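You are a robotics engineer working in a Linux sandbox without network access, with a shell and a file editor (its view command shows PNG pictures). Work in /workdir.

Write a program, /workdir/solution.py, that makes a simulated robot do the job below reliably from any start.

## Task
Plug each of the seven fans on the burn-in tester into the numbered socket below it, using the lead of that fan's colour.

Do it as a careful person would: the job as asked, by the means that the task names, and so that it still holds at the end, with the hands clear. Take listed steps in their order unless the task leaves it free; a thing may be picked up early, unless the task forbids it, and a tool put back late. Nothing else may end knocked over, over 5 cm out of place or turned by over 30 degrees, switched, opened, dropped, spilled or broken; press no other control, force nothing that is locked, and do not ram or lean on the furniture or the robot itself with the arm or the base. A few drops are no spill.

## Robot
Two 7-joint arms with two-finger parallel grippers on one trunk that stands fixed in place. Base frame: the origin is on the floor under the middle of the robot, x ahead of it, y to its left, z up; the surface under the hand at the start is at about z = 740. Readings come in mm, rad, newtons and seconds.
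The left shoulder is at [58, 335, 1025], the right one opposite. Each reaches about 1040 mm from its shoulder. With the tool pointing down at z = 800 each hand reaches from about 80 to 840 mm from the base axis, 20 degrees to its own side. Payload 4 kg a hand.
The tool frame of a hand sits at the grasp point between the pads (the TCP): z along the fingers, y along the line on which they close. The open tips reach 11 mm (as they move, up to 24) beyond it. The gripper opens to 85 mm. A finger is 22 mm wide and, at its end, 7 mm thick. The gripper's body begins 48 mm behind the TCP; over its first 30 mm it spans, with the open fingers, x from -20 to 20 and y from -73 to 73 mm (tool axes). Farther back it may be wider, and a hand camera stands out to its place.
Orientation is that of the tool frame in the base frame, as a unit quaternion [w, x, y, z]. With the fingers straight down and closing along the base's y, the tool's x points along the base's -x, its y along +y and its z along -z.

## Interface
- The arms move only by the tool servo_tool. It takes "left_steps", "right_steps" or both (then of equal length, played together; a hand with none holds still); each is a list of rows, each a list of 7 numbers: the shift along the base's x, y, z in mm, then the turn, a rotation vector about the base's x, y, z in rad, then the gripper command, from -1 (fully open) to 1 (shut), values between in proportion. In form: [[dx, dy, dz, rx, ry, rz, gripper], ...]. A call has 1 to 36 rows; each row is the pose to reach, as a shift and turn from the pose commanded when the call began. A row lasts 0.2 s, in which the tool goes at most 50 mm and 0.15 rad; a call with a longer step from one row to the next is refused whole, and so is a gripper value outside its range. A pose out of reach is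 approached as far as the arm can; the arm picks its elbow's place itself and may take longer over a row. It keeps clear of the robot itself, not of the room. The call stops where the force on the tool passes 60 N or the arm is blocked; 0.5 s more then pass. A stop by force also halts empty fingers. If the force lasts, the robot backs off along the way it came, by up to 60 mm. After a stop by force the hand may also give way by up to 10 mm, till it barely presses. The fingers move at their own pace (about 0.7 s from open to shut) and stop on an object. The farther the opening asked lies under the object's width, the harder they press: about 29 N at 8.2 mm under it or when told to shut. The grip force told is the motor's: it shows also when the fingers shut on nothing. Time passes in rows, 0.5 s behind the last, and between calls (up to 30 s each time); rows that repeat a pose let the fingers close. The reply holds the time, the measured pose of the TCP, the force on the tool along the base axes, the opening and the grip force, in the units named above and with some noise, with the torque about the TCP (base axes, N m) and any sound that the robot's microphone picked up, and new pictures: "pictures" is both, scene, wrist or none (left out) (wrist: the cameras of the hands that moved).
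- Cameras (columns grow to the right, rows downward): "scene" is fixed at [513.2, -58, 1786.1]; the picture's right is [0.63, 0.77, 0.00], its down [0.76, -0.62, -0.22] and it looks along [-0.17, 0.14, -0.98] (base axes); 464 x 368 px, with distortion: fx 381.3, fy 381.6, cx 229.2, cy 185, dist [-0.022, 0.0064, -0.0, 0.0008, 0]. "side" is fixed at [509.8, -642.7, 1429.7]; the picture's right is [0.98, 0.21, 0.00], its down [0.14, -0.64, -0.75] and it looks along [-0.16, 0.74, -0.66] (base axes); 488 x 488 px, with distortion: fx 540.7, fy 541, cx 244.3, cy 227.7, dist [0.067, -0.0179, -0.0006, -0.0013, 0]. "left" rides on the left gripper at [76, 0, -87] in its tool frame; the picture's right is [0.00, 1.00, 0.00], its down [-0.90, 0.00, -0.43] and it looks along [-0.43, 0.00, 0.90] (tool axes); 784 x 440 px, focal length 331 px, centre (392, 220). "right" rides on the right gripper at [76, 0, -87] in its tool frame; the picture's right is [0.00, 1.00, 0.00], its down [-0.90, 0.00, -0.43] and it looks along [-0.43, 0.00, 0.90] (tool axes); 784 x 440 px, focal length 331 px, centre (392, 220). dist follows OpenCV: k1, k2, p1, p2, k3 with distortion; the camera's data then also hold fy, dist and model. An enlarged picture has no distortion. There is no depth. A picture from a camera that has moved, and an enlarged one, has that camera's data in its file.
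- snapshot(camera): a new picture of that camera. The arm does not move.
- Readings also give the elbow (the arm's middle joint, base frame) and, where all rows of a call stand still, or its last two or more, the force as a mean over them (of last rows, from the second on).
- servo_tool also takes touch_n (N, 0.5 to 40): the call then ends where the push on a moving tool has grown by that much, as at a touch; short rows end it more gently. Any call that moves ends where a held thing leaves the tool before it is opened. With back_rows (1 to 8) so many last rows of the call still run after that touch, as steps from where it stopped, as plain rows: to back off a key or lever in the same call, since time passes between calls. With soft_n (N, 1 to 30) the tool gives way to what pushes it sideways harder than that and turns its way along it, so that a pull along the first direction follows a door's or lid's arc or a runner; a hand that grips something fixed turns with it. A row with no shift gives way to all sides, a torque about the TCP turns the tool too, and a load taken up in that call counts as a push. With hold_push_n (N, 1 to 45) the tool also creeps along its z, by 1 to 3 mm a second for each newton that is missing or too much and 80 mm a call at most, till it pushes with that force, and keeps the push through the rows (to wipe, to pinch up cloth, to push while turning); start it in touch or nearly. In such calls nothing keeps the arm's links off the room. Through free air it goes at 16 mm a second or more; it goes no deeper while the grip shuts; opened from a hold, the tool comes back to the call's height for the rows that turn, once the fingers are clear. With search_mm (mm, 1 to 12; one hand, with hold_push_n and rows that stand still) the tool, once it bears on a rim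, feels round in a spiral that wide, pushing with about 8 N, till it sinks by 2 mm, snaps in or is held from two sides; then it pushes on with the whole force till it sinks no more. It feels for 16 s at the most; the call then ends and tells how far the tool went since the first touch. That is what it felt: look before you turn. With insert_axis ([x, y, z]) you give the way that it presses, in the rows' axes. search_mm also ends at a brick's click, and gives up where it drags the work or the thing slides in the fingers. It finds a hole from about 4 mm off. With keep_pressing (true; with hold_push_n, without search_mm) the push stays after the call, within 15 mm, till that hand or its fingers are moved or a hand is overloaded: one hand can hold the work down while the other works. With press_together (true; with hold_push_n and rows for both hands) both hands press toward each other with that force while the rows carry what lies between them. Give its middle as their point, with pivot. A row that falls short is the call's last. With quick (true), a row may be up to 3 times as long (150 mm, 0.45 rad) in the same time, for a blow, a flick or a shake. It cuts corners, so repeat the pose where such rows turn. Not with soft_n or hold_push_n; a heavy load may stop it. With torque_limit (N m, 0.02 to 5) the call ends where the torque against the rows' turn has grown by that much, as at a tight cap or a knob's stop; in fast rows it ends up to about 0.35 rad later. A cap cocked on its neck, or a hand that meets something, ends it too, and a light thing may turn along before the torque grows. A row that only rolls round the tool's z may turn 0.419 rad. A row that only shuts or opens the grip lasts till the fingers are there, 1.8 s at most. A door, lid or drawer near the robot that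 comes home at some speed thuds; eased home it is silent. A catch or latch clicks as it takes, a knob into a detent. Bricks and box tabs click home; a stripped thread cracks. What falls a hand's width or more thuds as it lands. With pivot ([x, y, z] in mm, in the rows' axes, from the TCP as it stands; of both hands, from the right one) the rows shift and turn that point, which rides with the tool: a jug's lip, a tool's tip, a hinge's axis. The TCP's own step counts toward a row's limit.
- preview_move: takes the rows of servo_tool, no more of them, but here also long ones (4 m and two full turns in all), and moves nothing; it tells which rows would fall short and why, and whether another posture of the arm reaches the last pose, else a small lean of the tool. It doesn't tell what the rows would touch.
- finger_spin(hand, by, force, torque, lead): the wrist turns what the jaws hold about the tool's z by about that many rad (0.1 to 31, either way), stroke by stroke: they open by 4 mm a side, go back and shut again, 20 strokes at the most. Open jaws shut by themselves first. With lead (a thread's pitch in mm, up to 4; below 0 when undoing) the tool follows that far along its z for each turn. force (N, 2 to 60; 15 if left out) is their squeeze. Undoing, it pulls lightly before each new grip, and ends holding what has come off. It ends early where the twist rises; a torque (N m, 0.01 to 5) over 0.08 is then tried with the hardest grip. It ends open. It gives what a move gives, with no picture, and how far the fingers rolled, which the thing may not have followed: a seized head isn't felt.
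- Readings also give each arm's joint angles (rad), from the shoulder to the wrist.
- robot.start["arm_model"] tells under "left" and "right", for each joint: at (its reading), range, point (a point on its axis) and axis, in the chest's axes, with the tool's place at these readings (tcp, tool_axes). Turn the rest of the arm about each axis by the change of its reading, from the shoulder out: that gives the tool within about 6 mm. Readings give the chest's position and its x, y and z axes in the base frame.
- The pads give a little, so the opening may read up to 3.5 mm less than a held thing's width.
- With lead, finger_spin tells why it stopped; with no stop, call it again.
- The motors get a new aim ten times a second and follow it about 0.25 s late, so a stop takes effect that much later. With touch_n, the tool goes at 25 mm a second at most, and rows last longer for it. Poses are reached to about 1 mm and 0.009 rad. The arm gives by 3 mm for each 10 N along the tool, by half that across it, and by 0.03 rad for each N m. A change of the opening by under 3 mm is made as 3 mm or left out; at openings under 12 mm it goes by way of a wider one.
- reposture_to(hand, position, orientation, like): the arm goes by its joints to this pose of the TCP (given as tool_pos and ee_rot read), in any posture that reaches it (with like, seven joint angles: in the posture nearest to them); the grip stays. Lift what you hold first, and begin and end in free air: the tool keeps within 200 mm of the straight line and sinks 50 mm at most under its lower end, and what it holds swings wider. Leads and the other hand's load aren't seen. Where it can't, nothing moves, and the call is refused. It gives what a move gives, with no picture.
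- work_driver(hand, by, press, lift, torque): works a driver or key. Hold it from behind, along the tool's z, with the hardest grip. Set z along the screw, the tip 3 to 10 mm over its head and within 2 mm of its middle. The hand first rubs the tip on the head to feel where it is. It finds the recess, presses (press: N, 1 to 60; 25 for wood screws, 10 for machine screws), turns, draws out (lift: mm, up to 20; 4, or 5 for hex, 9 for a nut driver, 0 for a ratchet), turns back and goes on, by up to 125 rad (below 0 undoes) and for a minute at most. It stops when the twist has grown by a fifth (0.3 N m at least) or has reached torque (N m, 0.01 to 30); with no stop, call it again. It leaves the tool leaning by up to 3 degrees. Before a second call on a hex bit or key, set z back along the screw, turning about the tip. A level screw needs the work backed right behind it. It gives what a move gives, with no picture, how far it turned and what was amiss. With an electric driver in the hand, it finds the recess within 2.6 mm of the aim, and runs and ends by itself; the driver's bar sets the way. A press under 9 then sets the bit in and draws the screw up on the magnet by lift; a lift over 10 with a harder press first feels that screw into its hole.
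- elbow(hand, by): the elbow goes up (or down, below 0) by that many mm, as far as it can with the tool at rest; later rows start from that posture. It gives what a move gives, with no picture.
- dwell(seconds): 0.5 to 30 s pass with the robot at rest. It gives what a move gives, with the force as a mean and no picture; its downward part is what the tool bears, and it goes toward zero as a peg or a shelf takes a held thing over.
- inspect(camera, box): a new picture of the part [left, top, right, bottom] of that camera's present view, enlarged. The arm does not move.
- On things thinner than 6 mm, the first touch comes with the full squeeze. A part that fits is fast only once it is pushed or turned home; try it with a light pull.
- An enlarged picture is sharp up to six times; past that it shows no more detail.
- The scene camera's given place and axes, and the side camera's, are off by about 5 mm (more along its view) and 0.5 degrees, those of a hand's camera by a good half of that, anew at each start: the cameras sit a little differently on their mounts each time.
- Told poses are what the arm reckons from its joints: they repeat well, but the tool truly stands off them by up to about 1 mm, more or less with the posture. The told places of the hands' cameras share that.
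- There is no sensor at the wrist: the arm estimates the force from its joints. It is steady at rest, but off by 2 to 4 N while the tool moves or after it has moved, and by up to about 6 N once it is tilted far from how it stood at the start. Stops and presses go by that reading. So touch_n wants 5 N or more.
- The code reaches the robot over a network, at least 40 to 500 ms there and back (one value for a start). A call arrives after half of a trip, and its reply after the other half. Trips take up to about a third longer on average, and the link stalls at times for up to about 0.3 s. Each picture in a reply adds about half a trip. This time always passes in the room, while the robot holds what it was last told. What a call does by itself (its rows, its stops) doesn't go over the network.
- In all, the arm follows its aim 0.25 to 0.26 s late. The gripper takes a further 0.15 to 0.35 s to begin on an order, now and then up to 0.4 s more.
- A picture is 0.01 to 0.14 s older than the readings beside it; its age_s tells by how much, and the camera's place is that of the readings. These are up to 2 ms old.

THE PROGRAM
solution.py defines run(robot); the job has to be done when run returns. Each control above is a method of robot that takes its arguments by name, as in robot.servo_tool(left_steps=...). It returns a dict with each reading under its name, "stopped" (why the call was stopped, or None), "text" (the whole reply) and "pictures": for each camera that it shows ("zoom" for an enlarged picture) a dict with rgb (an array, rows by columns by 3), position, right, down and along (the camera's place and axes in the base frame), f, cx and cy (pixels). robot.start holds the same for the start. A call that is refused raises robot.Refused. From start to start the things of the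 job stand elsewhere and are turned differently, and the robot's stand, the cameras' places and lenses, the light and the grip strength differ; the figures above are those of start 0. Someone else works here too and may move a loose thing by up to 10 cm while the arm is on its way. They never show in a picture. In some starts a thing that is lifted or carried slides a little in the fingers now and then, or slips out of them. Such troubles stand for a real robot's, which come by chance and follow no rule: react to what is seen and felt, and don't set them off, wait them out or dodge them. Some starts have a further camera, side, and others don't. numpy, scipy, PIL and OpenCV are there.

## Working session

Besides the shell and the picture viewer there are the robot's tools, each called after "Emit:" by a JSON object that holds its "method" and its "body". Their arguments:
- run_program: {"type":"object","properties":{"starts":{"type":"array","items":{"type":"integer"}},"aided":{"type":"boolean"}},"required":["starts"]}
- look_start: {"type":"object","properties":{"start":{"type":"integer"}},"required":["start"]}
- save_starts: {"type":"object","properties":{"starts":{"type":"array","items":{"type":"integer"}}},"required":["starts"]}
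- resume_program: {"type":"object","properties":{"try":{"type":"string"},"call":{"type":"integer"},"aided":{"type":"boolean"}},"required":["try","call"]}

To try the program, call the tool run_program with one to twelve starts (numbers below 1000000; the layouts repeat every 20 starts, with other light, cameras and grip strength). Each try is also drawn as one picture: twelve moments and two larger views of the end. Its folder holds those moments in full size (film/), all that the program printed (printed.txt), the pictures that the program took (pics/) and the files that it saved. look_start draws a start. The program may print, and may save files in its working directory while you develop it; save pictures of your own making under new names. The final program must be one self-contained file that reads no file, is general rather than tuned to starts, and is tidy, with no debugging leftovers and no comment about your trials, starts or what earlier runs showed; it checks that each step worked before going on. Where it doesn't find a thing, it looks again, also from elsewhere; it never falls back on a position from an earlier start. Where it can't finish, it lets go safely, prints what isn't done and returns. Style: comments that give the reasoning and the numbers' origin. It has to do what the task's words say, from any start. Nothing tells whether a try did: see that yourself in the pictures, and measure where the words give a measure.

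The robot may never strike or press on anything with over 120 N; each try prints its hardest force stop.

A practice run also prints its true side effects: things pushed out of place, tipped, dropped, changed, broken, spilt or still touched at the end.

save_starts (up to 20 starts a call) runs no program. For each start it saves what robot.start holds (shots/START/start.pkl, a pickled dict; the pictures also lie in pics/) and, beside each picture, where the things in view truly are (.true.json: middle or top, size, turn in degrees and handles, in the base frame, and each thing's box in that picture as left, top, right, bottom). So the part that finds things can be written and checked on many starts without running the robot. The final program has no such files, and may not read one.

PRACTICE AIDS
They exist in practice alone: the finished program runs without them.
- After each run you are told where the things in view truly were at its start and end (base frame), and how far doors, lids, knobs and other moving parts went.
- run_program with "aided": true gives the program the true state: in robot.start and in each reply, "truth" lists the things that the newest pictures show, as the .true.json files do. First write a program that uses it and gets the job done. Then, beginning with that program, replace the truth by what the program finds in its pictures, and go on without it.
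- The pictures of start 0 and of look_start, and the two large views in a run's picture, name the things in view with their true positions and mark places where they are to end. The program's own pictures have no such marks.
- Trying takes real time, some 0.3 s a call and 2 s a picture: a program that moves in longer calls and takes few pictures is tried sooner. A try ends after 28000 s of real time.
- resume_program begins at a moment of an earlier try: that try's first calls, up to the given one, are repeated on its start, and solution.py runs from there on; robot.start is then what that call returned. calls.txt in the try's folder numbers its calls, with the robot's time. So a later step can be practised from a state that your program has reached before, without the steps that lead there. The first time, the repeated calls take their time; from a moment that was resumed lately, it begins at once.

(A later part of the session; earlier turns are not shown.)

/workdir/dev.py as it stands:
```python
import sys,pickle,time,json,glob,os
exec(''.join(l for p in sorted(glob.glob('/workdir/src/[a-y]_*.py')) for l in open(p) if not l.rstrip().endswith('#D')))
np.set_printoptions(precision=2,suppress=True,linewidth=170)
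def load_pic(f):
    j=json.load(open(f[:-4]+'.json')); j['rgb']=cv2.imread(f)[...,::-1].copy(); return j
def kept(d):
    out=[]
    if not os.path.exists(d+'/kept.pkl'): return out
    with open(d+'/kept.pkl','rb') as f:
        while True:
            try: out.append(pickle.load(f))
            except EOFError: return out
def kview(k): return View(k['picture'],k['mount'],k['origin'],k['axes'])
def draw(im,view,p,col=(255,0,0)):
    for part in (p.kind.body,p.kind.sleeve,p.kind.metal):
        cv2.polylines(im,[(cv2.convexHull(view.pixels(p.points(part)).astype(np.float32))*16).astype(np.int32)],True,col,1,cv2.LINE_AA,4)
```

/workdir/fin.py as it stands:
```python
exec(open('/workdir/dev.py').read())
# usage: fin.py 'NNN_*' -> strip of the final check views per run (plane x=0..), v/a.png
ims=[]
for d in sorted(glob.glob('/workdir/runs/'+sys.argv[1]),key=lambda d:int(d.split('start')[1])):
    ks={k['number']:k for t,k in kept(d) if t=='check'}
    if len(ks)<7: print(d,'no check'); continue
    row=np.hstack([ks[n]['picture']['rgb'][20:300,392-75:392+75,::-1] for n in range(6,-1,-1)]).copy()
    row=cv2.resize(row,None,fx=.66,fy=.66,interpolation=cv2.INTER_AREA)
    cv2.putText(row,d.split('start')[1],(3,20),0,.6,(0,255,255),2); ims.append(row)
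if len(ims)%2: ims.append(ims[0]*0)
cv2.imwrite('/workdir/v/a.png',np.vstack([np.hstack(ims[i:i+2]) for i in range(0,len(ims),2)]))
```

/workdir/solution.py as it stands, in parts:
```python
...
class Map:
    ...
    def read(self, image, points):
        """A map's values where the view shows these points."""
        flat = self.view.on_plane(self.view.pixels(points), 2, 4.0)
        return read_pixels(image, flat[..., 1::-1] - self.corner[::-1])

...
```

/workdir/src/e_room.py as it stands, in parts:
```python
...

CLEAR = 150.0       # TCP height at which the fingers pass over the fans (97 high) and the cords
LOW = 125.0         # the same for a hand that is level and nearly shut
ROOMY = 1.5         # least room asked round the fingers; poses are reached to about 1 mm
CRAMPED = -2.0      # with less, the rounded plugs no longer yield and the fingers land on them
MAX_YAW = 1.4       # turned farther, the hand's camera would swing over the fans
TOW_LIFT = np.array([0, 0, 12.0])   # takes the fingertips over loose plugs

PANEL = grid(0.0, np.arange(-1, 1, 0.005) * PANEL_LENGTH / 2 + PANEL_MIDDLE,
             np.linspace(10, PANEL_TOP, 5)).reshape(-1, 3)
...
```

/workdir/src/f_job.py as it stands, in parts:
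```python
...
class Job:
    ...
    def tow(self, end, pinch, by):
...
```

```bash
cd /workdir && cat src/f_job.py
```

```text
# ----------------------------------------------------------------- the job

TRIES = 8           # failures in a row after which a lead is given up
TOWS = 5            # a towed plug lags behind its cord, so it may take several
UNLINKS = 3         # each round undoes one twist of two cords
STEPS = 120         # some four times what the job needs

SEARCH, SHIFT, SOCKET, PORT = range(4)      # the stages of a lead
FREE, MAKING_WAY, CROSSING = range(3)       # kinds of shifts, the most welcome first


@dataclass
class Shift:
    end: End
    spot: Plug
    rank: tuple     # the lower, the sooner


class Job:
    def __init__(self, robot):
        self.left, self.right = Arm(robot, "left"), Arm(robot, "right")
        self.busy = None    # the arm that is over the tester
        self.leads = []
        self.table = None       # the map of the last look
        self.just_seen = None   # the lead that it was aimed at, until something is touched

    @property
    def ends(self):
        return [end for lead in self.leads for end in lead.ends]

    # ---- arms

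    def park(self, arm):
        """Take a hand up and aside, where the other one has room."""
        place = (np.array([450, 430 * arm.sign, TABLE_Z + 270]) - arm.origin) @ arm.axes
        if arm.place[2] < place[2] - 100:
            arm.move(np.r_[arm.place[:2], place[2] - 100])
        arm.move(place, arm.axes.T)

    def use(self, arm):
        if self.busy not in (None, arm):
            self.park(self.busy)
        self.busy = arm
        return arm

    def arm_at(self, y):
        """The arm that works at this y; the other one makes way."""
        base_y = (self.left.origin + self.left.axes @ [0, y, 0])[1]
        return self.use(self.left if base_y > 40 else self.right)

    # ---- looking

    def survey(self):
        """Find the tester, calibrate both cameras on its holes and read the fans' colours."""
        for x, height in ((400, 320), (480, 380), (340, 380)):
            views = []
            for arm, y in ((self.left, 220), (self.right, -150)):
                arm.move(np.array([x, y, TABLE_Z + height]), turn(pitch=0.45), rest=2, pictures="wrist")
                views.append(arm.view())
            if found := find_panel_edge(views):
                break
        else:
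            raise Trouble("the tester was not found")
        log('edge', found) #D
        origin, yaw = found
        self.left.unwind()
        self.right.unwind()
        self.park(self.right)
        views = []
        for arm in (self.left, self.right):
            self.use(arm)
            pictures = []
            for aside in (0, -40, 40):
                arm.origin, arm.axes = origin, turn(yaw)
                # Near and far, turned and tilted: that tells the mount's errors from the tester's.
                for x, y, z, swing, pitch in ((-30, 160, 150, 0, 25), (-60, 120, 95, 20, 10), (-60, 120, 95, -20, 10),
                                              (-60, 60, 65, 0, 20), (-10, 40, 130, 0, 0)):
                    arm.move(np.array([x, (y + aside) * arm.sign, z]), turn(*np.radians([swing, pitch])),
                             rest=2, pictures="wrist")
                    pictures.append(arm.reply["pictures"][arm.side])
                mount, fitted_origin, fitted_yaw, count = adjust_camera(pictures, origin, yaw)
                log('calib', mount, fitted_origin, np.degrees(fitted_yaw), count) #D
                if count >= 18:     # five pictures show about 30 holes
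                    break
            else:
                raise Trouble(f"the {arm.side} camera did not show the sockets")
            origin, yaw = fitted_origin, fitted_yaw
            arm.mount, arm.origin, arm.axes = mount, origin, turn(yaw)
            views += [arm.view(picture) for picture in pictures]
        colours = fan_colours(views)
        log(colours) #D
        self.leads = [Lead(number, colour) for number, colour in enumerate(colours)]

    def look(self, x, y):
        """Look down at the table round a point and note the loose plugs and cords in view."""
        arm = self.arm_at(y)
        self.just_seen = None
        arm.travel(np.array([np.clip(x + 35, -130, -30), y, 180.0]), turn(pitch=-0.15), CLEAR, rest=1, pictures="wrist")
        self.table = Map(arm.view(), [end.home for end in self.ends if end.seated])
        for lead in self.leads:
            found = self.table.plugs(lead.colour, [end.kind for end in lead.loose]) if lead.loose else {}
            for end in lead.loose:
                if end.kind in found:
                    end.lying = found[end.kind]
                    end.near = end.lying.pose[:2]
                elif end.lying and self.table.covers(end.lying):
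                    end.lying = None
            if found and all(end.seated or end.kind in found for end in lead.ends):
                lead.cord = self.table.cord(lead.wide.plug, lead.small.plug)
        log('look', arm.side, x, y, ' '.join(f'{e.colour[:2]}{e.kind.name[0].upper()}({e.lying.pose[0]:.0f},{e.lying.pose[1]-e.hole[1]:.0f},{np.degrees(e.lying.pose[3]):.0f},q{e.lying.quality:.2f})' for e in self.ends if e.lying and not e.seated and self.table.covers(e.lying))) #D
        keep('over', picture=self.table.view.picture, mount=arm.mount, origin=arm.origin, axes=arm.axes, seated=[(e.colour, e.kind.name) for e in self.ends if e.seated]); sketch(self.table.view, [e.lying for e in self.ends if e.lying and not e.seated], 'look', [l.cord for l in self.leads if l.loose]) #D

    def find(self, *leads):
        """Look afresh for the leads' loose plugs: where they were last, then from other places."""
        ends = [end for lead in leads for end in lead.loose]
        for end in ends:
            end.lying = None
        x, y = np.mean([end.near for end in ends], axis=0)
        for along, across in ((0, 0), (25, -50), (-60, 50), (-30, -150), (-30, 150)):
            self.look(min(x, -90) + along, y + across)
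            if all(end.lying for end in ends):
                self.just_seen = leads[0]
                return
        raise Trouble("it was not seen on the table")

    # ---- planning

    def surroundings(self, end, own_cord=True):
        """Points of the hard things and of the cords that the fingers could meet at this plug."""
        hard = [other.bulk for other in self.ends if other is not end]
        cords = [lead.cord for lead in self.leads if lead.loose and (own_cord or end not in lead.ends)]
        return np.vstack([PANEL, *hard]), np.vstack([np.zeros((0, 3)), *cords])

    def best_spot(self, end, places):
        """The first of these places where the fingers have room to lay a plug, else the one
        with most; and that room."""
        hard, cords = self.surroundings(end, own_cord=False)
        spots = []
        for x, y in places:
            grip = next(grips(end.laid_at(x, y)))
            spots.append((min(grip.room(hard), 2 * ROOMY), min(grip.room(cords), CORD / 2), end.laid_at(x, y)))
        room, _, spot = max(spots, key=lambda rated: rated[:2], default=(0, 0, None))
        return spot, room

    def lane_spot(self, end, x):
        """A place for a plug before its hole, near x, and the room there."""
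        offsets = sorted(product(range(-30, 7, 6), range(-6, 7, 3)), key=lambda by: abs(by[0]) + 2 * abs(by[1]))
        return self.best_spot(end, np.add(offsets, [x, end.hole[1] + ASIDE * (end.kind is SMALL)]))

    def refuge(self, lead, end, other):
        """The nearest place for a plug outside the ground of the other leads, back or toward
        its own lane, and the room there."""
        side = np.sign(other.number - lead.number)
        offsets = sorted(product(range(-96, 13, 6), side * np.arange(0, 41, 4)), key=np.linalg.norm)

        def allowed(x, y):
            apart = y - lead.small.lying.pose[1] if end.kind is WIDE else lead.wide.lying.pose[1] - y
            # The arms don't reach the table nearer than 250 mm to the trunk's axis.
            return apart > 20 and (self.left.origin + self.left.axes @ [x, y, 0])[0] > 265 and all(
                neighbour.claims([x + along, y]) < -end.kind.width / 2 - CORD for along in (-12, 0, 12)
                for neighbour in self.leads if neighbour is not lead and neighbour.flat)

        places = (place for place in offsets + end.lying.pose[:2] if allowed(*place))
        return self.best_spot(end, islice(places, 8))

    def next_shift(self, lead):
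        """The next move of a lead's walk to its lane, or None.

        A carried plug drapes its cord over whatever it passes. If that lead lies on top of this
        one elsewhere, the two end up linked like a chain. So a lead waits until its ground is
        free of other plugs, and a plug that lies in the loop of a lead before it makes way.
        """
        if not lead.flat or lead.shifts >= SHIFTS:
            return None
        others = [other for other in self.leads if other is not lead and other.flat]
        blocked = any(lead.claims(end.lying.pose) > 0 for other in others for end in other.ends)
        options = []
        for end, x in lead.wishes():
            spot, room = self.lane_spot(end, x)
            crossing = blocked or any(other.claims(spot.pose) > -end.kind.width / 2 for other in others)
            options.append((end, spot, room, CROSSING if crossing else FREE))
        for end, other in product(lead.ends, others):
            behind = end.offset[0] < min(other.wide.offset[0], other.small.offset[0]) - 15
            if behind and other.claims(end.lying.pose) > 0 and other.wishes():
                options.append((end, *self.refuge(lead, end, other), MAKING_WAY))
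        shifts = []
        for end, spot, room, kind in options:
            if room >= ROOMY and np.linalg.norm(spot.pose[:2] - end.lying.pose[:2]) > 7:
                hard, cords = self.surroundings(end)
                grip = best_grip(grips(end.lying), hard, cords)
                shifts.append(Shift(end, spot, (kind, -min(grip.room(hard), grip.room(cords) - CORD / 2, ROOMY))))
        return min(shifts, key=lambda shift: shift.rank, default=None)

    def link(self, lead):
        """Whether a lead and its left neighbour are hooked together like the links of a chain: each
        lies on the other somewhere. Returns them, first the one that is on top nearer to the plugs."""
        pair = self.leads[max(lead.number - 1, 0):lead.number + 1]
        if len(pair) < 2 or not all(one.flat for one in pair):
            return None
        covered = {one: self.table.underpasses(one.wide.plug, one.small.plug, other.colour)[:, 0]
                   for one, other in (pair, pair[::-1])}
        log('link', *[(one.colour, covered[one].round()) for one in pair]) #D
        if not all(map(len, covered.values())):
            return None
        return sorted(pair, key=lambda one: covered[one].max())

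    def urgency(self, lead):
        """When a lead's turn comes: its stage, then its place within that stage.

        Cords that stand out from the panel bar the fingers from the table below, so the leads
        are first sorted into their lanes while they lie flat. The wide plugs then go in from
        the right, as each draws its small plug toward the right neighbour. The small plugs
        come last, since their cords fill the room that the hand needs over the sockets.
        """
        if not all(end.lying for end in lead.loose):
            return SEARCH, 0, lead.number
        if shift := self.next_shift(lead):
            return SHIFT, *shift.rank, abs(lead.middle - self.table.view.place[1])
        return (PORT, 0, lead.number) if lead.wide.seated else (SOCKET, 0, -lead.number)

    def next_lead(self):
        def turn_of(lead):
            stage, kind, *order = self.urgency(lead)
            # A lead that keeps failing lets the others by; they may be what hinders it.
            return stage + lead.failures // 4, kind, lead.failures // 2, order

        return min((lead for lead in self.leads if lead.loose and lead.failures < TRIES), key=turn_of, default=None)

    # ---- handling

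    def measure_lying(self, arm, end):
        """Fit a loose plug in a close-up. A cord may hold it up, somewhere along the line of the last look."""
        seen, far = end.lying, self.table.view
        near = arm.close_up(seen.pose[:3], 160, 130)
        fits = [fit_plug([near], seen, [3, 3, 0.6, 0.2, 0.08, 0.15])]
        if fits[0].quality < SURE:
            fits += [fit_plug([near, far], raised(far, seen, height), [3, 3, 3, 0.3, 0.4, 0.6])
                     for height in (4, 8, 12, 17, 23, 30, 37)]
        plug = max(fits, key=lambda plug: plug.quality + 0.1 * (plug is fits[0]))
        log('hover', plug.quality, plug.pose, np.array([f.quality for f in fits[1:]]) if len(fits) > 1 else ''); sketch(near, plug, 'hover'); keep('hover', picture=near.picture, mount=arm.mount, origin=arm.origin, axes=arm.axes, guess=seen.pose, kind=end.kind.name, colour=end.colour) #D
        if plug.quality < GOOD:
            raise Trouble("it was not where it had been seen")
        return plug

    def pick(self, arm, end):
        """Measure a loose plug from close by and take it. Returns the grip."""
        grip = best_grip(grips(end.lying), *self.surroundings(end), end.missed)
        arm.gap = grip.gap
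        arm.travel(np.r_[grip.place[:2], LOW], grip.rotation, LOW)
        arm.reach(grip.place + [0, 0, 40], grip.rotation, rest=1, touch_n=8)
        return self.grasp(arm, end, self.measure_lying(arm, end))

    def grasp(self, arm, end, plug):
        """Come down on a measured plug and shut the fingers. Returns the grip."""
        hard, cords = self.surroundings(end)
        grip = best_grip(grips(plug), hard, cords, end.missed)
        end.missed.add(grip.number)
        log('grip', grip.number, (grip.place - plug.pose[:3]) @ grip.rotation, angles(grip.rotation), grip.gap, grip.firm, grip.room(hard), grip.room(cords)) #D
        arm.take(grip, end.kind.width)
        # The fingers have drawn the plug into their middle and squared it.
        plug.pose[3] += np.arctan(np.tan(angles(arm.rotation)[0] - plug.pose[3]))
        plug.pose[:3] -= arm.rotation[:, 1] * ((plug.pose[:3] - arm.place) @ arm.rotation[:, 1])
        arm.hold(plug)
        end.missed.clear()
        return grip

    def carry_over(self, arm, pose, height):
        """Take the held plug to a pose by way of a level path at `height`, away from the panel."""
        now = arm.held.pose
        arm.carry(np.r_[min(now[0], -45), now[1], max(height, now[2]), now[3:]])
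        arm.carry(np.r_[pose[:2], height, pose[3:]])
        if pose[2] != height:
            arm.carry(pose)

    def lay_down(self, arm, spot, high=False):
        """Lay the held plug on a spot, pointing at the panel as far as the wrist turns."""
        hand_yaw, yaw = angles(arm.rotation)[0], arm.held.pose[3]
        yaw += np.clip(hand_yaw - yaw, -MAX_YAW, MAX_YAW) - hand_yaw
        log('lay', spot.pose[:2], yaw) #D
        # At 20 mm the fingertips pass over other plugs; at 45 the cord does, and they clear seated ones.
        right, left = sorted([spot.pose[1], arm.held.pose[1]])
        high |= any(lead.wide.seated and right - 22 < lead.wide.hole[1] < left + 22 for lead in self.leads)
        self.carry_over(arm, np.r_[spot.pose[:2], 20, yaw, 0, 0], 45 if high else 20)
        arm.move(arm.place + [0, 0, spot.pose[2] + 0.5 - arm.held.pose[2]], touch_n=6, step=3)
        arm.release()

    def plug_in(self, arm, end, trusting):
        kind = end.kind
        # The plug is measured over the dark table, where every colour shows.
        self.carry_over(arm, np.r_[-45, end.hole[1:], 0, 0, 0], max(end.hole[2], 45))
        guess = arm.held
        view = arm.close_up(guess.pose[:3], 130, 130)
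        plug = fit_plug([view], guess, [0.7, 2, 3, 0.04, 0.06, 0.06], held=True)
        log('held', plug.quality, plug.pose - guess.pose); sketch(view, plug, 'held') #D
        keep('held', picture=view.picture, mount=arm.mount, origin=arm.origin, axes=arm.axes, guess=guess.pose, kind=kind.name, colour=guess.colour, place=arm.place, rotation=arm.rotation) #D
        if plug.quality > GOOD and np.linalg.norm(plug.pose[:3] - guess.pose[:3]) < 3:
            # From above, height and pitch show no better than they are known from the pick.
            plug.pose += (guess.pose - plug.pose) * [0, 0, 0.6, 0, 0.6, 0]
            arm.hold(plug)
        elif not trusting:
            raise Trouble("it had slid in the fingers")
        before = end.home.pose - [kind.tip + 3, 0, 0, 0, 0, 0]
        arm.carry(before - [3, 0, 0, 0, 0, 0])
        arm.carry(before)
        self.push_home(arm, end)

    def push(self, arm, end):
        """Push the held plug straight at its hole and ease off; returns whether it snapped in."""
        start, sent = arm.place, 0
        # The arm gives 1.5 mm for each 10 N, so steps of 3 mm raise the push gently: up to the 30 N
        # of the stiffest push fit once the tip is in, but on the rim not so far that the plug slides.
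        for by in [max(end.way(arm.held) - 2, 1)] + [3] * 7:
            arm.shift(np.array([by, 0, 0]), step=2)
            sent += by
            log('   push', sent, arm.place - start, arm.force, arm.reply.get('heard')) #D
            snapped = "snap" in (arm.reply.get("heard") or "")
            limit = 32 if end.way(arm.held) < end.kind.tip - 2 else 18
            if snapped or -arm.force[0] > limit or not arm.holds():
                break
        # Take the strain off, or the hand would jump at the panel as it opens.
        arm.shift(np.array([arm.place[0] - start[0] - sent, 0, 0]), step=3)
        log('rest', snapped, arm.held.pose - end.home.pose, arm.force) #D
        return snapped

    def push_home(self, arm, end):
        """Push the held plug into its hole and let it go."""
        outside = arm.place + [min(end.way(arm.held) - end.kind.tip - 3, 0), 0, 0]
        # The rim guides a plug in from a good millimetre off, so further pushes aim that far aside.
        next_aims = [[0, -1.4, 0], [0, 1.4, 0], [0, 0, -1.4], [0, 0, 1.4]]
        while not self.push(arm, end):
            arm.move(outside)
            if not (next_aims and arm.holds()):
                raise Trouble("it did not snap in")
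            arm.shift(np.array(next_aims.pop(0)))
        arm.release()
        end.seated, end.lying = True, None

    @contextmanager
    def hand_for(self, end):
        """The arm that handles a plug. If that fails, it lays down what it still holds and opens."""
        arm = self.arm_at(self.leads[end.number].middle)
        self.just_seen = None
        try:
            yield arm
        except Trouble:
            log('failed', end, str(arm.reply['stopped'])[:70]) #D
            if arm.holds():
                try:
                    self.lay_down(arm, self.lane_spot(end, FRONT)[0])
                except Trouble:
                    log('let go') #D
                    arm.move(np.r_[arm.place[:2], FINGER_REACH + 2], touch_n=7)
            if arm.gap == 0:
                arm.release()
            raise

    # ---- the steps

    def move_plug(self, end, spot, high=False):
        with self.hand_for(end) as arm:
            log('=====', end, 'MOVE', arm.side, arm.reply['time']) #D
            self.pick(arm, end)
            self.lay_down(arm, spot, high)
        end.near = spot.pose[:2]

    def seat_plug(self, end, trusting):
        with self.hand_for(end) as arm:
            log('=====', end, arm.side, arm.reply['time']) #D
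            grip = self.pick(arm, end)
            if not grip.firm:
                end.missed.add(grip.number)
                raise Trouble("there was no room for a firm grip")
            self.plug_in(arm, end, trusting)

    def plan_tow(self, lead, end):
        """For a plug that the fingers can't get round: where to pinch its cord and how far to tow it. Else None."""
        hard, cords = self.surroundings(end, own_cord=False)
        if lead.tows >= TOWS or len(lead.cord) < 9 or max(grip.room(hard) for grip in grips(end.lying)) > CRAMPED:
            return None
        pinch = best_grip(pinches(lead.cord if end is lead.small else lead.cord[::-1]), hard, cords, end.missed)
        by = way_out(end.lying, pinch, hard)
        log('TOW', end, end.lying.pose, pinch.number, pinch.place, angles(pinch.rotation), pinch.room(hard), pinch.room(cords), by) #D
        return (pinch, by) if pinch.room(hard) > 0 and by is not None else None

    def tow(self, end, pinch, by):
        with self.hand_for(end) as arm:
            end.missed.add(pinch.number)
            arm.gap = pinch.gap
            arm.travel(np.r_[pinch.place[:2], LOW], pinch.rotation, LOW)
            arm.take(pinch, CORD - 1.3)     # so thin a thing sinks into the pads
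            for place in (TOW_LIFT, TOW_LIFT + by, by + [0, 0, 2]):
                arm.reach(pinch.place + place, touch_n=8)
            arm.release()
        end.missed.clear()

    def unlink(self, top, bottom):
        """Undo the link between two leads. Their inner plugs leapfrog; each leap takes one crossing out.

        The plugs go only sideways, since a push from the front would shove both leads along.
        The outer plugs make room for three slots, 33 mm apart; a finger needs 27.
        """
        def put(end, ys, leap=False):
            def step(_):
                if self.just_seen is not top:
                    self.find(top, bottom)
                x, y = end.lying.pose[:2]
                spot, _ = self.best_spot(end, product([np.clip(x, FRONT, FRONT + 8)], ys))
                if abs(spot.pose[1] - y) > 3:
                    self.move_plug(end, spot, high=leap)
                    self.find(top, bottom)

            if not any(self.attempt(step, self.leads[end.number]) for _ in range(3)):
                raise Trouble("its cord could not be freed")

        side = np.sign(top.number - bottom.number)      # from the top lead to the other
        (upper, behind), (ahead, lower) = top.ends[::side], bottom.ends[::side]
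        put(behind, behind.hole[1] - side * np.array([6, 3, 0]))
        put(ahead, ahead.hole[1] + side * np.array([8, 5, 2]))
        slots = np.linspace(behind.lying.pose[1], ahead.lying.pose[1], 5)[1:-1, None]
        put(upper, slots[0])
        put(lower, slots[1])
        put(upper, slots[2], leap=True)
        put(lower, slots[0])
        put(upper, slots[1])
        put(lower, slots[2], leap=True)
        put(upper, [upper.hole[1]])
        top.shifts = bottom.shifts = 0

    def work_on(self, lead):
        """Do one step with a lead: lay one of its plugs elsewhere, free its cord or plug it in."""
        expected = self.urgency(lead)[:2]
        if self.just_seen is not lead:
            self.find(lead)
        if self.urgency(lead)[:2] > expected:
            return      # the fresh look shows that its turn has not come yet
        shift = self.next_shift(lead)
        end = shift.end if shift else lead.loose[0]
        if plan := self.plan_tow(lead, end):
            lead.tows += 1
            self.tow(end, *plan)
            self.find(lead)
        elif shift:
            self.move_plug(end, shift.spot)
            lead.shifts += 1
            lead.failures = 0
            self.find(lead)
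        elif lead.unlinks < UNLINKS and (pair := self.link(lead)):
            # Left as it is, the first arch would hoist the other lead and leave its plug dangling.
            log('UNLINK', pair[0].colour, pair[1].colour) #D
            lead.unlinks += 1
            self.unlink(*pair)
        else:
            self.seat_plug(end, trusting=lead.failures % 3 == 2)
            lead.failures = 0

    def check(self, lead):
        """Look at a lead's socket and port and note which plugs are in; push home one that stands out."""
        post = np.array([-20, lead.middle, CLEAR])
        for end in lead.ends:
            arm = self.arm_at(lead.middle)
            self.just_seen = None
            if np.linalg.norm(arm.place - post) > 5:
                arm.travel(post, turn(pitch=0.35), CLEAR)
                arm.set_gap(40)
                keep('check', picture=arm.robot.snapshot(camera=arm.side)['pictures'][arm.side], number=lead.number) #D
            view = arm.close_up(end.home.pose[:3], 130, 130)
            plug = max((fit_plug([view], Plug(end.colour, end.kind, end.home.pose - [out, 0, 0, 0, 0, 0]), IN_HOLE)
                        for out in (0, 4, 8)), key=lambda plug: plug.quality)
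            out = end.way(plug)
            keep('checkzoom', picture=view.picture, mount=arm.mount, origin=arm.origin, axes=arm.axes, colour=lead.colour, number=lead.number, kind=end.kind.name, seated=end.seated) #D
            # Against its fan, half of a small plug's outline is faint; an empty hole scores under 0.2.
            there = plug.quality > 0.35 and out < end.kind.tip + 1
            if (there and out < 2) != end.seated or there and out >= 2: log('CHECK', end, end.seated, plug.quality, out); sketch(view, plug, 'check') #D
            end.seated = there and out < 2
            if there:
                end.lying = None
            if there and not end.seated:
                with self.hand_for(end):
                    arm.gap = end.kind.width + 9
                    arm.move(np.r_[plug.pose[:2], CLEAR], turn())
                    self.grasp(arm, end, plug)
                    self.push_home(arm, end)

    def attempt(self, step, lead):
        """Run a step; returns whether it went without trouble."""
        try:
            step(lead)
        except Trouble as trouble:
            print(f"Trouble with the {lead.colour} lead: {trouble}.")
            log('TROUBLE', lead.colour, trouble) #D
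            lead.failures += 1
            return False
        return True

    def run(self):
        self.survey()
        for y in (-220, 0, 200):
            self.look(-90, y)
        for _ in range(STEPS):
            if lead := self.next_lead():
                if not self.attempt(self.work_on, lead):
                    # What went wrong may have pulled at the plugs round about.
                    for other in self.leads[max(lead.number - 1, 0):lead.number + 2]:
                        if other is lead or len(other.loose) < 2:
                            self.attempt(self.check, other)
            else:
                for lead in self.leads[::-1]:
                    self.attempt(self.check, lead)
                if not self.next_lead():
                    break

    def finish(self):
        """Take the hands away and tell how the job stands."""
        if self.busy:
            self.park(self.busy)
        undone = [str(end) for end in self.ends if not end.seated]
        log('END', undone, self.busy.reply['time']) #D
        if not self.leads:
            print("No fan is plugged in.")
        elif undone:
            print("Not plugged in:", "; ".join(undone) + ".")
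        else:
            print("All seven fans are plugged in.")


def run(robot):
    job = Job(robot)
    try:
        job.run()
    except Trouble as trouble:
        print(f"Stopped: {trouble}.")
    job.finish()
```

```bash
cd /workdir && python - <<'E'
import re
p='src/f_job.py'; s=open(p).read()
s=s.replace('''    def tow(self, end, pinch, by):
        with''','''    def tow(self, end, pinch, by):
        """Take a lead by its cord and draw it, with the plug, `by` that much across the table."""
        with''')
s=s.replace('''        self.busy = None    # the arm that is over the tester
        self.leads = []
''','''        self.leads = []
        self.busy = None        # the arm that is over the tester
''')
open(p,'w').write(s)
p='src/e_room.py'; s=open(p).read()
s=s.replace('''CLEAR = 150.0       # TCP height at which the fingers pass over the fans (97 high) and the cords
LOW = 125.0         # the same for a hand that is level and nearly shut
ROOMY = 1.5         # least room asked round the fingers; poses are reached to about 1 mm
CRAMPED = -2.0      # with less, the rounded plugs no longer yield and the fingers land on them
MAX_YAW = 1.4       # turned farther, the hand's camera would swing over the fans
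TOW_LIFT = np.array([0, 0, 12.0])   # takes the fingertips over loose plugs

''','''CLEAR = 150.0       # TCP height at which the fingers pass over the fans (97 high) and the cords
LOW = 125.0         # the same for a hand that is level and nearly shut
ROOMY = 1.5         # least room asked round the fingers; poses are reached to about 1 mm
CRAMPED = -2.0      # with less, the rounded plugs no longer yield and the fingers land on them
MAX_YAW = 1.4       # turned farther, the hand's camera would swing over the fans

TOW_LIFT = np.array([0, 0, 12.0])   # takes the fingertips over loose plugs, 9 mm high
''')
open(p,'w').write(s)
E
python build.py && wc -l solution.py && cat sum.sh && cat build.py
```

```text
1421 lines
1421 solution.py
#!/bin/bash
for d in $(ls -d runs/$1_* | sort -t t -k3 -n); do echo "## $d  moves $(grep -c MOVE $d/trace.txt) picks $(grep -c ===== $d/trace.txt) looks $(grep -c '^look' $d/trace.txt)"; grep 'FORCESTOP\|TOW\|FAULT\|TROUBLE\|^END\|JOINTS\|touched\|let go\|CHECK' $d/trace.txt | sed 's/  */ /g; s/\[ /[/g; s/the \(wide\|small\) plug of the \([a-z]*\) lead/\2-\1/g' | cut -c1-170 | uniq -c | head -${2:-14}; done
import sys,re,glob
final=len(sys.argv)>1 and sys.argv[1]=='final'
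parts=sorted(glob.glob('/workdir/src/[a-y]_*.py'))
t=''.join(open(p).read() for p in parts)
if final: t=''.join(l for l in t.splitlines(True) if not l.rstrip().endswith('#D'))
else: t+=open('/workdir/src/z_dev.py').read()
open('/workdir/solution.py','w').write(t); compile(t,'solution.py','exec'); print(len(t.splitlines()),'lines')
```

Emit:
{"method": "run_program", "body": {"starts": [51,52,53,54,75,56,57,58,59,70]}}

```text
start 51: the program ran to its end; ended at 836 s after 463 calls; force stops 0; side effects: none; picture: runs/038_start51/film.png
truly, at the start (base frame, mm): test lead middle [416.0, 398.0, 742.0]; wide plug middle [497.0, 412.0, 744.0], turned -92.0 degrees; small plug middle [485.0, 372.0, 744.0], turned -91.0 degrees; test lead middle [403.0, 334.0, 742.0]; wide plug middle [476.0, 308.0, 744.0], turned -122.0 degrees; small plug middle [458.0, 277.0, 744.0], turned -126.0 degrees; test lead middle [353.0, 160.0, 742.0]; wide plug middle [431.0, 178.0, 744.0], turned -92.0 degrees; small plug middle [429.0, 138.0, 744.0], turned -92.0 degrees; test lead middle [419.0, 97.0, 742.0]; wide plug middle [495.0, 119.0, 744.0], turned -89.0 degrees; small plug middle [495.0, 79.0, 744.0], turned -89.0 degrees; test lead middle [419.0, -7.0, 742.0]; wide plug middle [494.0, 19.0, 744.0], turned -86.0 degrees; small plug middle [496.0, -21.0, 744.0], turned -86.0 degrees; test lead middle [414.0, -76.0, 742.0]
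truly, at the end (base frame, mm): test lead middle [480.0, 302.0, 798.0]; wide plug middle [524.0, 340.0, 770.0], turned -90.0 degrees; small plug middle [574.0, 300.0, 822.0], turned -90.0 degrees; test lead middle [480.0, 222.0, 797.0]; wide plug middle [524.0, 260.0, 770.0], turned -90.0 degrees; small plug middle [574.0, 220.0, 822.0], turned -90.0 degrees; test lead middle [479.0, 142.0, 797.0]; wide plug middle [524.0, 180.0, 770.0], turned -90.0 degrees; small plug middle [574.0, 140.0, 822.0], turned -90.0 degrees; test lead middle [480.0, 62.0, 797.0]; wide plug middle [524.0, 100.0, 770.0], turned -90.0 degrees; small plug middle [574.0, 60.0, 822.0], turned -90.0 degrees; test lead middle [479.0, -17.0, 797.0]; wide plug middle [524.0, 20.0, 770.0], turned -90.0 degrees; small plug middle [574.0, -20.0, 822.0], turned -90.0 degrees; test lead middle [480.0, -98.0, 798.0]
All seven fans are plugged in.

start 52: the program ran to its end; ended at 807 s after 499 calls; force stops 0; side effects: none; picture: runs/038_start52/film.png
truly, at the start (base frame, mm): test lead middle [476.0, 381.0, 742.0]; wide plug middle [551.0, 405.0, 744.0], turned -88.0 degrees; small plug middle [552.0, 365.0, 744.0], turned -88.0 degrees; test lead middle [444.0, 281.0, 742.0]; wide plug middle [513.0, 319.0, 744.0], turned -76.0 degrees; small plug middle [523.0, 280.0, 744.0], turned -76.0 degrees; test lead middle [395.0, 173.0, 742.0]; wide plug middle [474.0, 169.0, 744.0], turned -107.0 degrees; small plug middle [462.0, 131.0, 744.0], turned -107.0 degrees; test lead middle [467.0, 102.0, 742.0]; wide plug middle [545.0, 123.0, 744.0], turned -97.0 degrees; small plug middle [540.0, 84.0, 744.0], turned -97.0 degrees; test lead middle [421.0, 0.0, 742.0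]; wide plug middle [498.0, 19.0, 744.0], turned -91.0 degrees; small plug middle [497.0, -21.0, 744.0], turned -90.0 degrees; test lead middle [403.0, -67.0, 742.0]
truly, at the end (base frame, mm): test lead middle [530.0, 302.0, 796.0]; wide plug middle [574.0, 340.0, 770.0], turned -90.0 degrees; small plug middle [624.0, 300.0, 822.0], turned -90.0 degrees; test lead middle [530.0, 222.0, 798.0]; wide plug middle [574.0, 260.0, 770.0], turned -90.0 degrees; small plug middle [624.0, 220.0, 822.0], turned -90.0 degrees; test lead middle [529.0, 142.0, 797.0]; wide plug middle [574.0, 180.0, 770.0], turned -90.0 degrees; small plug middle [624.0, 140.0, 822.0], turned -90.0 degrees; test lead middle [534.0, 54.0, 798.0]; wide plug middle [574.0, 100.0, 770.0], turned -90.0 degrees; small plug middle [624.0, 60.0, 822.0], turned -90.0 degrees; test lead middle [529.0, -17.0, 797.0]; wide plug middle [574.0, 20.0, 770.0], turned -90.0 degrees; small plug middle [624.0, -20.0, 822.0], turned -90.0 degrees; test lead middle [530.0, -98.0, 797.0]
All seven fans are plugged in.

start 53: the program ran to its end; ended at 902 s after 535 calls; force stops 0; side effects: none; picture: runs/038_start53/film.png
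truly, at the start (base frame, mm): test lead middle [412.0, 372.0, 742.0]; wide plug middle [489.0, 359.0, 744.0], turned -115.0 degrees; small plug middle [473.0, 323.0, 744.0], turned -115.0 degrees; test lead middle [461.0, 292.0, 742.0]; wide plug middle [539.0, 302.0, 744.0], turned -98.0 degrees; small plug middle [533.0, 262.0, 744.0], turned -98.0 degrees; test lead middle [464.0, 185.0, 742.0]; wide plug middle [540.0, 204.0, 744.0], turned -91.0 degrees; small plug middle [539.0, 164.0, 744.0], turned -91.0 degrees; test lead middle [407.0, 95.0, 742.0]; wide plug middle [482.0, 120.0, 744.0], turned -87.0 degrees; small plug middle [484.0, 80.0, 744.0], turned -87.0 degrees; test lead middle [442.0, 9.0, 742.0]; wide plug middle [516.0, 36.0, 744.0], turned -85.0 degrees; small plug middle [519.0, -4.0, 744.0], turned -85.0 degrees; test lead middle [452.0, -93.0, 742.0]
truly, at the end (base frame, mm): test lead middle [530.0, 302.0, 797.0]; wide plug middle [574.0, 340.0, 770.0], turned -90.0 degrees; small plug middle [624.0, 300.0, 822.0], turned -90.0 degrees; test lead middle [530.0, 222.0, 797.0]; wide plug middle [574.0, 260.0, 770.0], turned -90.0 degrees; small plug middle [624.0, 220.0, 822.0], turned -90.0 degrees; test lead middle [529.0, 142.0, 797.0]; wide plug middle [574.0, 180.0, 770.0], turned -90.0 degrees; small plug middle [624.0, 140.0, 822.0], turned -90.0 degrees; test lead middle [530.0, 62.0, 797.0]; wide plug middle [574.0, 100.0, 770.0], turned -90.0 degrees; small plug middle [624.0, 60.0, 822.0], turned -90.0 degrees; test lead middle [529.0, -17.0, 798.0]; wide plug middle [574.0, 20.0, 770.0], turned -90.0 degrees; small plug middle [624.0, -19.0, 822.0], turned -90.0 degrees; test lead middle [528.0, -84.0, 801.0]
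All seven fans are plugged in.

start 54: the program ran to its end; ended at 932 s after 532 calls; force stops 0; side effects: none; picture: runs/038_start54/film.png
truly, at the start (base frame, mm): test lead middle [288.0, 398.0, 742.0]; wide plug middle [366.0, 389.0, 744.0], turned -112.0 degrees; small plug middle [351.0, 352.0, 744.0], turned -112.0 degrees; test lead middle [362.0, 318.0, 742.0]; wide plug middle [442.0, 322.0, 744.0], turned -105.0 degrees; small plug middle [432.0, 283.0, 744.0], turned -105.0 degrees; test lead middle [342.0, 226.0, 742.0]; wide plug middle [419.0, 241.0, 744.0], turned -93.0 degrees; small plug middle [417.0, 201.0, 744.0], turned -93.0 degrees; test lead middle [331.0, 131.0, 742.0]; wide plug middle [407.0, 150.0, 744.0], turned -91.0 degrees; small plug middle [406.0, 110.0, 744.0], turned -91.0 degrees; test lead middle [304.0, 37.0, 742.0]; wide plug middle [374.0, 73.0, 744.0], turned -77.0 degrees; small plug middle [382.0, 34.0, 744.0], turned -77.0 degrees; test lead middle [343.0, -32.0, 742.0]
truly, at the end (base frame, mm): test lead middle [430.0, 352.0, 796.0]; wide plug middle [474.0, 390.0, 770.0], turned -90.0 degrees; small plug middle [524.0, 350.0, 822.0], turned -90.0 degrees; test lead middle [431.0, 270.0, 798.0]; wide plug middle [474.0, 310.0, 770.0], turned -90.0 degrees; small plug middle [524.0, 270.0, 822.0], turned -90.0 degrees; test lead middle [429.0, 192.0, 797.0]; wide plug middle [474.0, 230.0, 770.0], turned -90.0 degrees; small plug middle [524.0, 190.0, 822.0], turned -90.0 degrees; test lead middle [430.0, 112.0, 797.0]; wide plug middle [474.0, 150.0, 770.0], turned -90.0 degrees; small plug middle [524.0, 110.0, 822.0], turned -90.0 degrees; test lead middle [429.0, 32.0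, 797.0]; wide plug middle [474.0, 70.0, 770.0], turned -90.0 degrees; small plug middle [524.0, 30.0, 822.0], turned -90.0 degrees; test lead middle [428.0, -39.0, 793.0]
All seven fans are plugged in.

start 75: the program ran to its end; ended at 911 s after 574 calls; force stops 0; side effects: none; picture: runs/038_start75/film.png
truly, at the start (base frame, mm): test lead middle [431.0, 300.0, 742.0]; wide plug middle [507.0, 281.0, 744.0], turned -119.0 degrees; small plug middle [488.0, 246.0, 744.0], turned -119.0 degrees; test lead middle [399.0, 156.0, 742.0]; wide plug middle [478.0, 164.0, 744.0], turned -99.0 degrees; small plug middle [471.0, 124.0, 744.0], turned -99.0 degrees; test lead middle [390.0, 33.0, 744.0]; wide plug middle [454.0, 82.0, 744.0], turned -66.0 degrees; small plug middle [466.0, 46.0, 744.0], turned -68.0 degrees; test lead middle [393.0, -19.0, 744.0]; wide plug middle [468.0, 0.0, 745.0], turned -90.0 degrees; small plug middle [470.0, -39.0, 744.0], turned -91.0 degrees; test lead middle [419.0, -82.0, 742.0]; wide plug middle [498.0, -85.0, 744.0], turned -107.0 degrees; small plug middle [486.0, -124.0, 744.0], turned -107.0 degrees; test lead middle [389.0, -190.0, 742.0]
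truly, at the end (base frame, mm): test lead middle [480.0, 202.0, 798.0]; wide plug middle [524.0, 240.0, 770.0], turned -90.0 degrees; small plug middle [574.0, 200.0, 822.0], turned -90.0 degrees; test lead middle [480.0, 122.0, 798.0]; wide plug middle [524.0, 160.0, 770.0], turned -90.0 degrees; small plug middle [574.0, 120.0, 822.0], turned -90.0 degrees; test lead middle [479.0, 43.0, 797.0]; wide plug middle [524.0, 80.0, 770.0], turned -90.0 degrees; small plug middle [574.0, 40.0, 822.0], turned -90.0 degrees; test lead middle [480.0, -37.0, 797.0]; wide plug middle [524.0, 0.0, 770.0], turned -90.0 degrees; small plug middle [574.0, -40.0, 822.0], turned -90.0 degrees; test lead middle [479.0, -117.0, 797.0]; wide plug middle [524.0, -80.0, 770.0], turned -90.0 degrees; small plug middle [574.0, -120.0, 822.0], turned -90.0 degrees; test lead middle [480.0, -198.0, 797.0]
All seven fans are plugged in.

start 56: the program ran to its end; ended at 669 s after 414 calls; force stops 0; side effects: none; picture: runs/038_start56/film.png
truly, at the start (base frame, mm): test lead middle [325.0, 387.0, 742.0]; wide plug middle [394.0, 426.0, 744.0], turned -75.0 degrees; small plug middle [404.0, 387.0, 744.0], turned -75.0 degrees; test lead middle [279.0, 305.0, 742.0]; wide plug middle [357.0, 316.0, 744.0], turned -97.0 degrees; small plug middle [352.0, 277.0, 744.0], turned -97.0 degrees; test lead middle [316.0, 175.0, 742.0]; wide plug middle [369.0, 226.0, 744.0], turned -68.0 degrees; small plug middle [397.0, 195.0, 744.0], turned -64.0 degrees; test lead middle [314.0, 151.0, 745.0]; wide plug middle [395.0, 143.0, 745.0], turned -110.0 degrees; small plug middle [377.0, 107.0, 744.0], turned -109.0 degrees; test lead middle [309.0, 65.0,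 742.0]; wide plug middle [388.0, 67.0, 744.0], turned -103.0 degrees; small plug middle [379.0, 28.0, 744.0], turned -103.0 degrees; test lead middle [301.0, -38.0, 742.0]
truly, at the end (base frame, mm): test lead middle [380.0, 352.0, 798.0]; wide plug middle [424.0, 390.0, 770.0], turned -90.0 degrees; small plug middle [474.0, 350.0, 822.0], turned -90.0 degrees; test lead middle [380.0, 272.0, 798.0]; wide plug middle [424.0, 310.0, 770.0], turned -90.0 degrees; small plug middle [474.0, 270.0, 822.0], turned -90.0 degrees; test lead middle [380.0, 192.0, 796.0]; wide plug middle [424.0, 230.0, 770.0], turned -90.0 degrees; small plug middle [474.0, 190.0, 822.0], turned -90.0 degrees; test lead middle [380.0, 112.0, 797.0]; wide plug middle [424.0, 150.0, 770.0], turned -90.0 degrees; small plug middle [474.0, 110.0, 822.0], turned -90.0 degrees; test lead middle [379.0, 32.0, 797.0]; wide plug middle [424.0, 70.0, 770.0], turned -90.0 degrees; small plug middle [474.0, 30.0, 822.0], turned -90.0 degrees; test lead middle [380.0, -48.0, 798.0]
All seven fans are plugged in.

start 57: the program ran to its end; ended at 832 s after 498 calls; force stops 0; side effects: none; picture: runs/038_start57/film.png
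truly, at the start (base frame, mm): test lead middle [429.0, 340.0, 742.0]; wide plug middle [507.0, 336.0, 744.0], turned -108.0 degrees; small plug middle [494.0, 298.0, 744.0], turned -108.0 degrees; test lead middle [418.0, 156.0, 742.0]; wide plug middle [473.0, 212.0, 744.0], turned -60.0 degrees; small plug middle [494.0, 178.0, 744.0], turned -59.0 degrees; test lead middle [398.0, 131.0, 744.0]; wide plug middle [476.0, 129.0, 745.0], turned -106.0 degrees; small plug middle [465.0, 90.0, 744.0], turned -109.0 degrees; test lead middle [385.0, 14.0, 742.0]; wide plug middle [458.0, 42.0, 744.0], turned -84.0 degrees; small plug middle [462.0, 2.0, 744.0], turned -84.0 degrees; test lead middle [421.0, -41.0, 742.0]; wide plug middle [499.0, -35.0, 744.0], turned -100.0 degrees; small plug middle [492.0, -74.0, 744.0], turned -100.0 degrees; test lead middle [361.0, -133.0, 742.0]
truly, at the end (base frame, mm): test lead middle [480.0, 252.0, 798.0]; wide plug middle [524.0, 290.0, 770.0], turned -90.0 degrees; small plug middle [574.0, 250.0, 822.0], turned -90.0 degrees; test lead middle [480.0, 172.0, 798.0]; wide plug middle [524.0, 210.0, 770.0], turned -90.0 degrees; small plug middle [574.0, 170.0, 822.0], turned -90.0 degrees; test lead middle [479.0, 92.0, 797.0]; wide plug middle [524.0, 130.0, 770.0], turned -90.0 degrees; small plug middle [574.0, 90.0, 822.0], turned -90.0 degrees; test lead middle [480.0, 12.0, 797.0]; wide plug middle [524.0, 50.0, 770.0], turned -90.0 degrees; small plug middle [574.0, 10.0, 822.0], turned -90.0 degrees; test lead middle [479.0, -67.0, 797.0]; wide plug middle [524.0, -30.0, 770.0], turned -90.0 degrees; small plug middle [574.0, -70.0, 822.0], turned -90.0 degrees; test lead middle [480.0, -148.0, 797.0]
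Trouble with the blue lead: there was no room for a firm grip.
All seven fans are plugged in.

start 58: the program ran to its end; ended at 767 s after 481 calls; force stops 0; side effects: none; picture: runs/038_start58/film.png
truly, at the start (base frame, mm): test lead middle [447.0, 442.0, 742.0]; wide plug middle [526.0, 440.0, 744.0], turned -107.0 degrees; small plug middle [514.0, 402.0, 744.0], turned -107.0 degrees; test lead middle [478.0, 284.0, 742.0]; wide plug middle [553.0, 308.0, 744.0], turned -88.0 degrees; small plug middle [555.0, 268.0, 744.0], turned -88.0 degrees; test lead middle [413.0, 167.0, 742.0]; wide plug middle [467.0, 224.0, 744.0], turned -58.0 degrees; small plug middle [488.0, 190.0, 744.0], turned -58.0 degrees; test lead middle [460.0, 119.0, 742.0]; wide plug middle [533.0, 149.0, 744.0], turned -83.0 degrees; small plug middle [537.0, 110.0, 744.0], turned -83.0 degrees; test lead middle [453.0, 47.0, 742.0]; wide plug middle [530.0, 64.0, 744.0], turned -93.0 degrees; small plug middle [528.0, 24.0, 744.0], turned -93.0 degrees; test lead middle [459.0, -37.0, 742.0]
truly, at the end (base frame, mm): test lead middle [530.0, 352.0, 798.0]; wide plug middle [574.0, 390.0, 770.0], turned -90.0 degrees; small plug middle [624.0, 350.0, 822.0], turned -90.0 degrees; test lead middle [530.0, 272.0, 797.0]; wide plug middle [574.0, 310.0, 770.0], turned -90.0 degrees; small plug middle [624.0, 270.0, 822.0], turned -90.0 degrees; test lead middle [529.0, 192.0, 797.0]; wide plug middle [574.0, 230.0, 770.0], turned -90.0 degrees; small plug middle [624.0, 190.0, 822.0], turned -90.0 degrees; test lead middle [530.0, 112.0, 797.0]; wide plug middle [574.0, 150.0, 770.0], turned -90.0 degrees; small plug middle [624.0, 110.0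, 822.0], turned -90.0 degrees; test lead middle [529.0, 32.0, 797.0]; wide plug middle [574.0, 70.0, 770.0], turned -90.0 degrees; small plug middle [624.0, 30.0, 822.0], turned -90.0 degrees; test lead middle [530.0, -47.0, 798.0]
All seven fans are plugged in.

start 59: the program ran to its end; ended at 801 s after 505 calls; force stops 0; side effects: none; picture: runs/038_start59/film.png
truly, at the start (base frame, mm): test lead middle [296.0, 262.0, 742.0]; wide plug middle [375.0, 255.0, 744.0], turned -110.0 degrees; small plug middle [361.0, 218.0, 744.0], turned -110.0 degrees; test lead middle [238.0, 143.0, 742.0]; wide plug middle [316.0, 155.0, 744.0], turned -97.0 degrees; small plug middle [311.0, 115.0, 744.0], turned -97.0 degrees; test lead middle [302.0, 99.0, 742.0]; wide plug middle [383.0, 97.0, 744.0], turned -127.0 degrees; small plug middle [359.0, 65.0, 744.0], turned -127.0 degrees; test lead middle [301.0, 6.0, 742.0]; wide plug middle [380.0, 9.0, 744.0], turned -103.0 degrees; small plug middle [370.0, -30.0, 744.0], turned -103.0 degrees; test lead middle [296.0, -114.0, 742.0]; wide plug middle [371.0, -87.0, 744.0], turned -85.0 degrees; small plug middle [374.0, -127.0, 744.0], turned -85.0 degrees; test lead middle [243.0, -164.0, 742.0]
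truly, at the end (base frame, mm): test lead middle [380.0, 202.0, 798.0]; wide plug middle [424.0, 240.0, 770.0], turned -90.0 degrees; small plug middle [474.0, 200.0, 822.0], turned -90.0 degrees; test lead middle [380.0, 122.0, 797.0]; wide plug middle [424.0, 160.0, 770.0], turned -90.0 degrees; small plug middle [474.0, 120.0, 822.0], turned -90.0 degrees; test lead middle [394.0, 24.0, 797.0]; wide plug middle [424.0, 80.0, 770.0], turned -90.0 degrees; small plug middle [474.0, 40.0, 822.0], turned -90.0 degrees; test lead middle [380.0, -38.0, 797.0]; wide plug middle [424.0, 0.0, 770.0], turned -90.0 degrees; small plug middle [474.0, -40.0, 822.0], turned -90.0 degrees; test lead middle [379.0, -117.0, 797.0]; wide plug middle [424.0, -80.0, 770.0], turned -90.0 degrees; small plug middle [474.0, -120.0, 822.0], turned -90.0 degrees; test lead middle [380.0, -198.0, 798.0]
All seven fans are plugged in.

start 70: the program ran to its end; ended at 1154 s after 690 calls; force stops 0; side effects: none; picture: runs/038_start70/film.png
truly, at the start (base frame, mm): test lead middle [408.0, 381.0, 742.0]; wide plug middle [483.0, 403.0, 744.0], turned -89.0 degrees; small plug middle [484.0, 363.0, 744.0], turned -89.0 degrees; test lead middle [454.0, 258.0, 742.0]; wide plug middle [519.0, 304.0, 744.0], turned -70.0 degrees; small plug middle [532.0, 267.0, 744.0], turned -70.0 degrees; test lead middle [410.0, 192.0, 742.0]; wide plug middle [481.0, 227.0, 744.0], turned -79.0 degrees; small plug middle [488.0, 187.0, 744.0], turned -79.0 degrees; test lead middle [422.0, 115.0, 742.0]; wide plug middle [495.0, 145.0, 744.0], turned -83.0 degrees; small plug middle [500.0, 105.0, 744.0], turned -83.0 degrees; test lead middle [397.0, 42.0, 744.0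]; wide plug middle [473.0, 70.0, 744.0], turned -85.0 degrees; small plug middle [474.0, 30.0, 744.0], turned -84.0 degrees; test lead middle [395.0, -5.0, 743.0]
truly, at the end (base frame, mm): test lead middle [530.0, 352.0, 797.0]; wide plug middle [574.0, 390.0, 770.0], turned -90.0 degrees; small plug middle [624.0, 350.0, 822.0], turned -90.0 degrees; test lead middle [530.0, 272.0, 797.0]; wide plug middle [574.0, 310.0, 770.0], turned -90.0 degrees; small plug middle [624.0, 270.0, 822.0], turned -90.0 degrees; test lead middle [529.0, 192.0, 797.0]; wide plug middle [574.0, 230.0, 770.0], turned -90.0 degrees; small plug middle [624.0, 190.0, 822.0], turned -90.0 degrees; test lead middle [530.0, 112.0, 797.0]; wide plug middle [574.0, 150.0, 770.0], turned -90.0 degrees; small plug middle [624.0, 110.0, 822.0], turned -90.0 degrees; test lead middle [529.0, 32.0, 797.0]; wide plug middle [574.0, 70.0, 770.0], turned -90.0 degrees; small plug middle [624.0, 30.0, 822.0], turned -90.0 degrees; test lead middle [530.0, -48.0, 798.0]
All seven fans are plugged in.
```

```bash
cd /workdir && ./sum.sh 038 && python fin.py '038_*'
```

```text
## runs/038_start51  moves 10 picks 24 looks 32
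      1 END [] 835.4
## runs/038_start52  moves 13 picks 27 looks 37
      1 END [] 806.9
## runs/038_start53  moves 16 picks 30 looks 39
      1 END [] 901.4
## runs/038_start54  moves 13 picks 27 looks 38
      1 END [] 931.6
## runs/038_start56  moves 6 picks 20 looks 26
      1 END [] 668.4
## runs/038_start57  moves 10 picks 25 looks 33
      1  JOINTS left [450.6 430.2 1009.3] [-0.69 0.32 -0.58 1.66 -2.96 -1.22 0.07]
      1 TROUBLE blue there was no room for a firm grip
      1 END [] 832.1
## runs/038_start58  moves 8 picks 22 looks 30
      1 END [] 766.5
## runs/038_start59  moves 13 picks 27 looks 39
      1 END [] 800.8
## runs/038_start70  moves 27 picks 41 looks 55
      1 END [] 1154.2
## runs/038_start75  moves 18 picks 32 looks 43
      1 END [] 910.9
```

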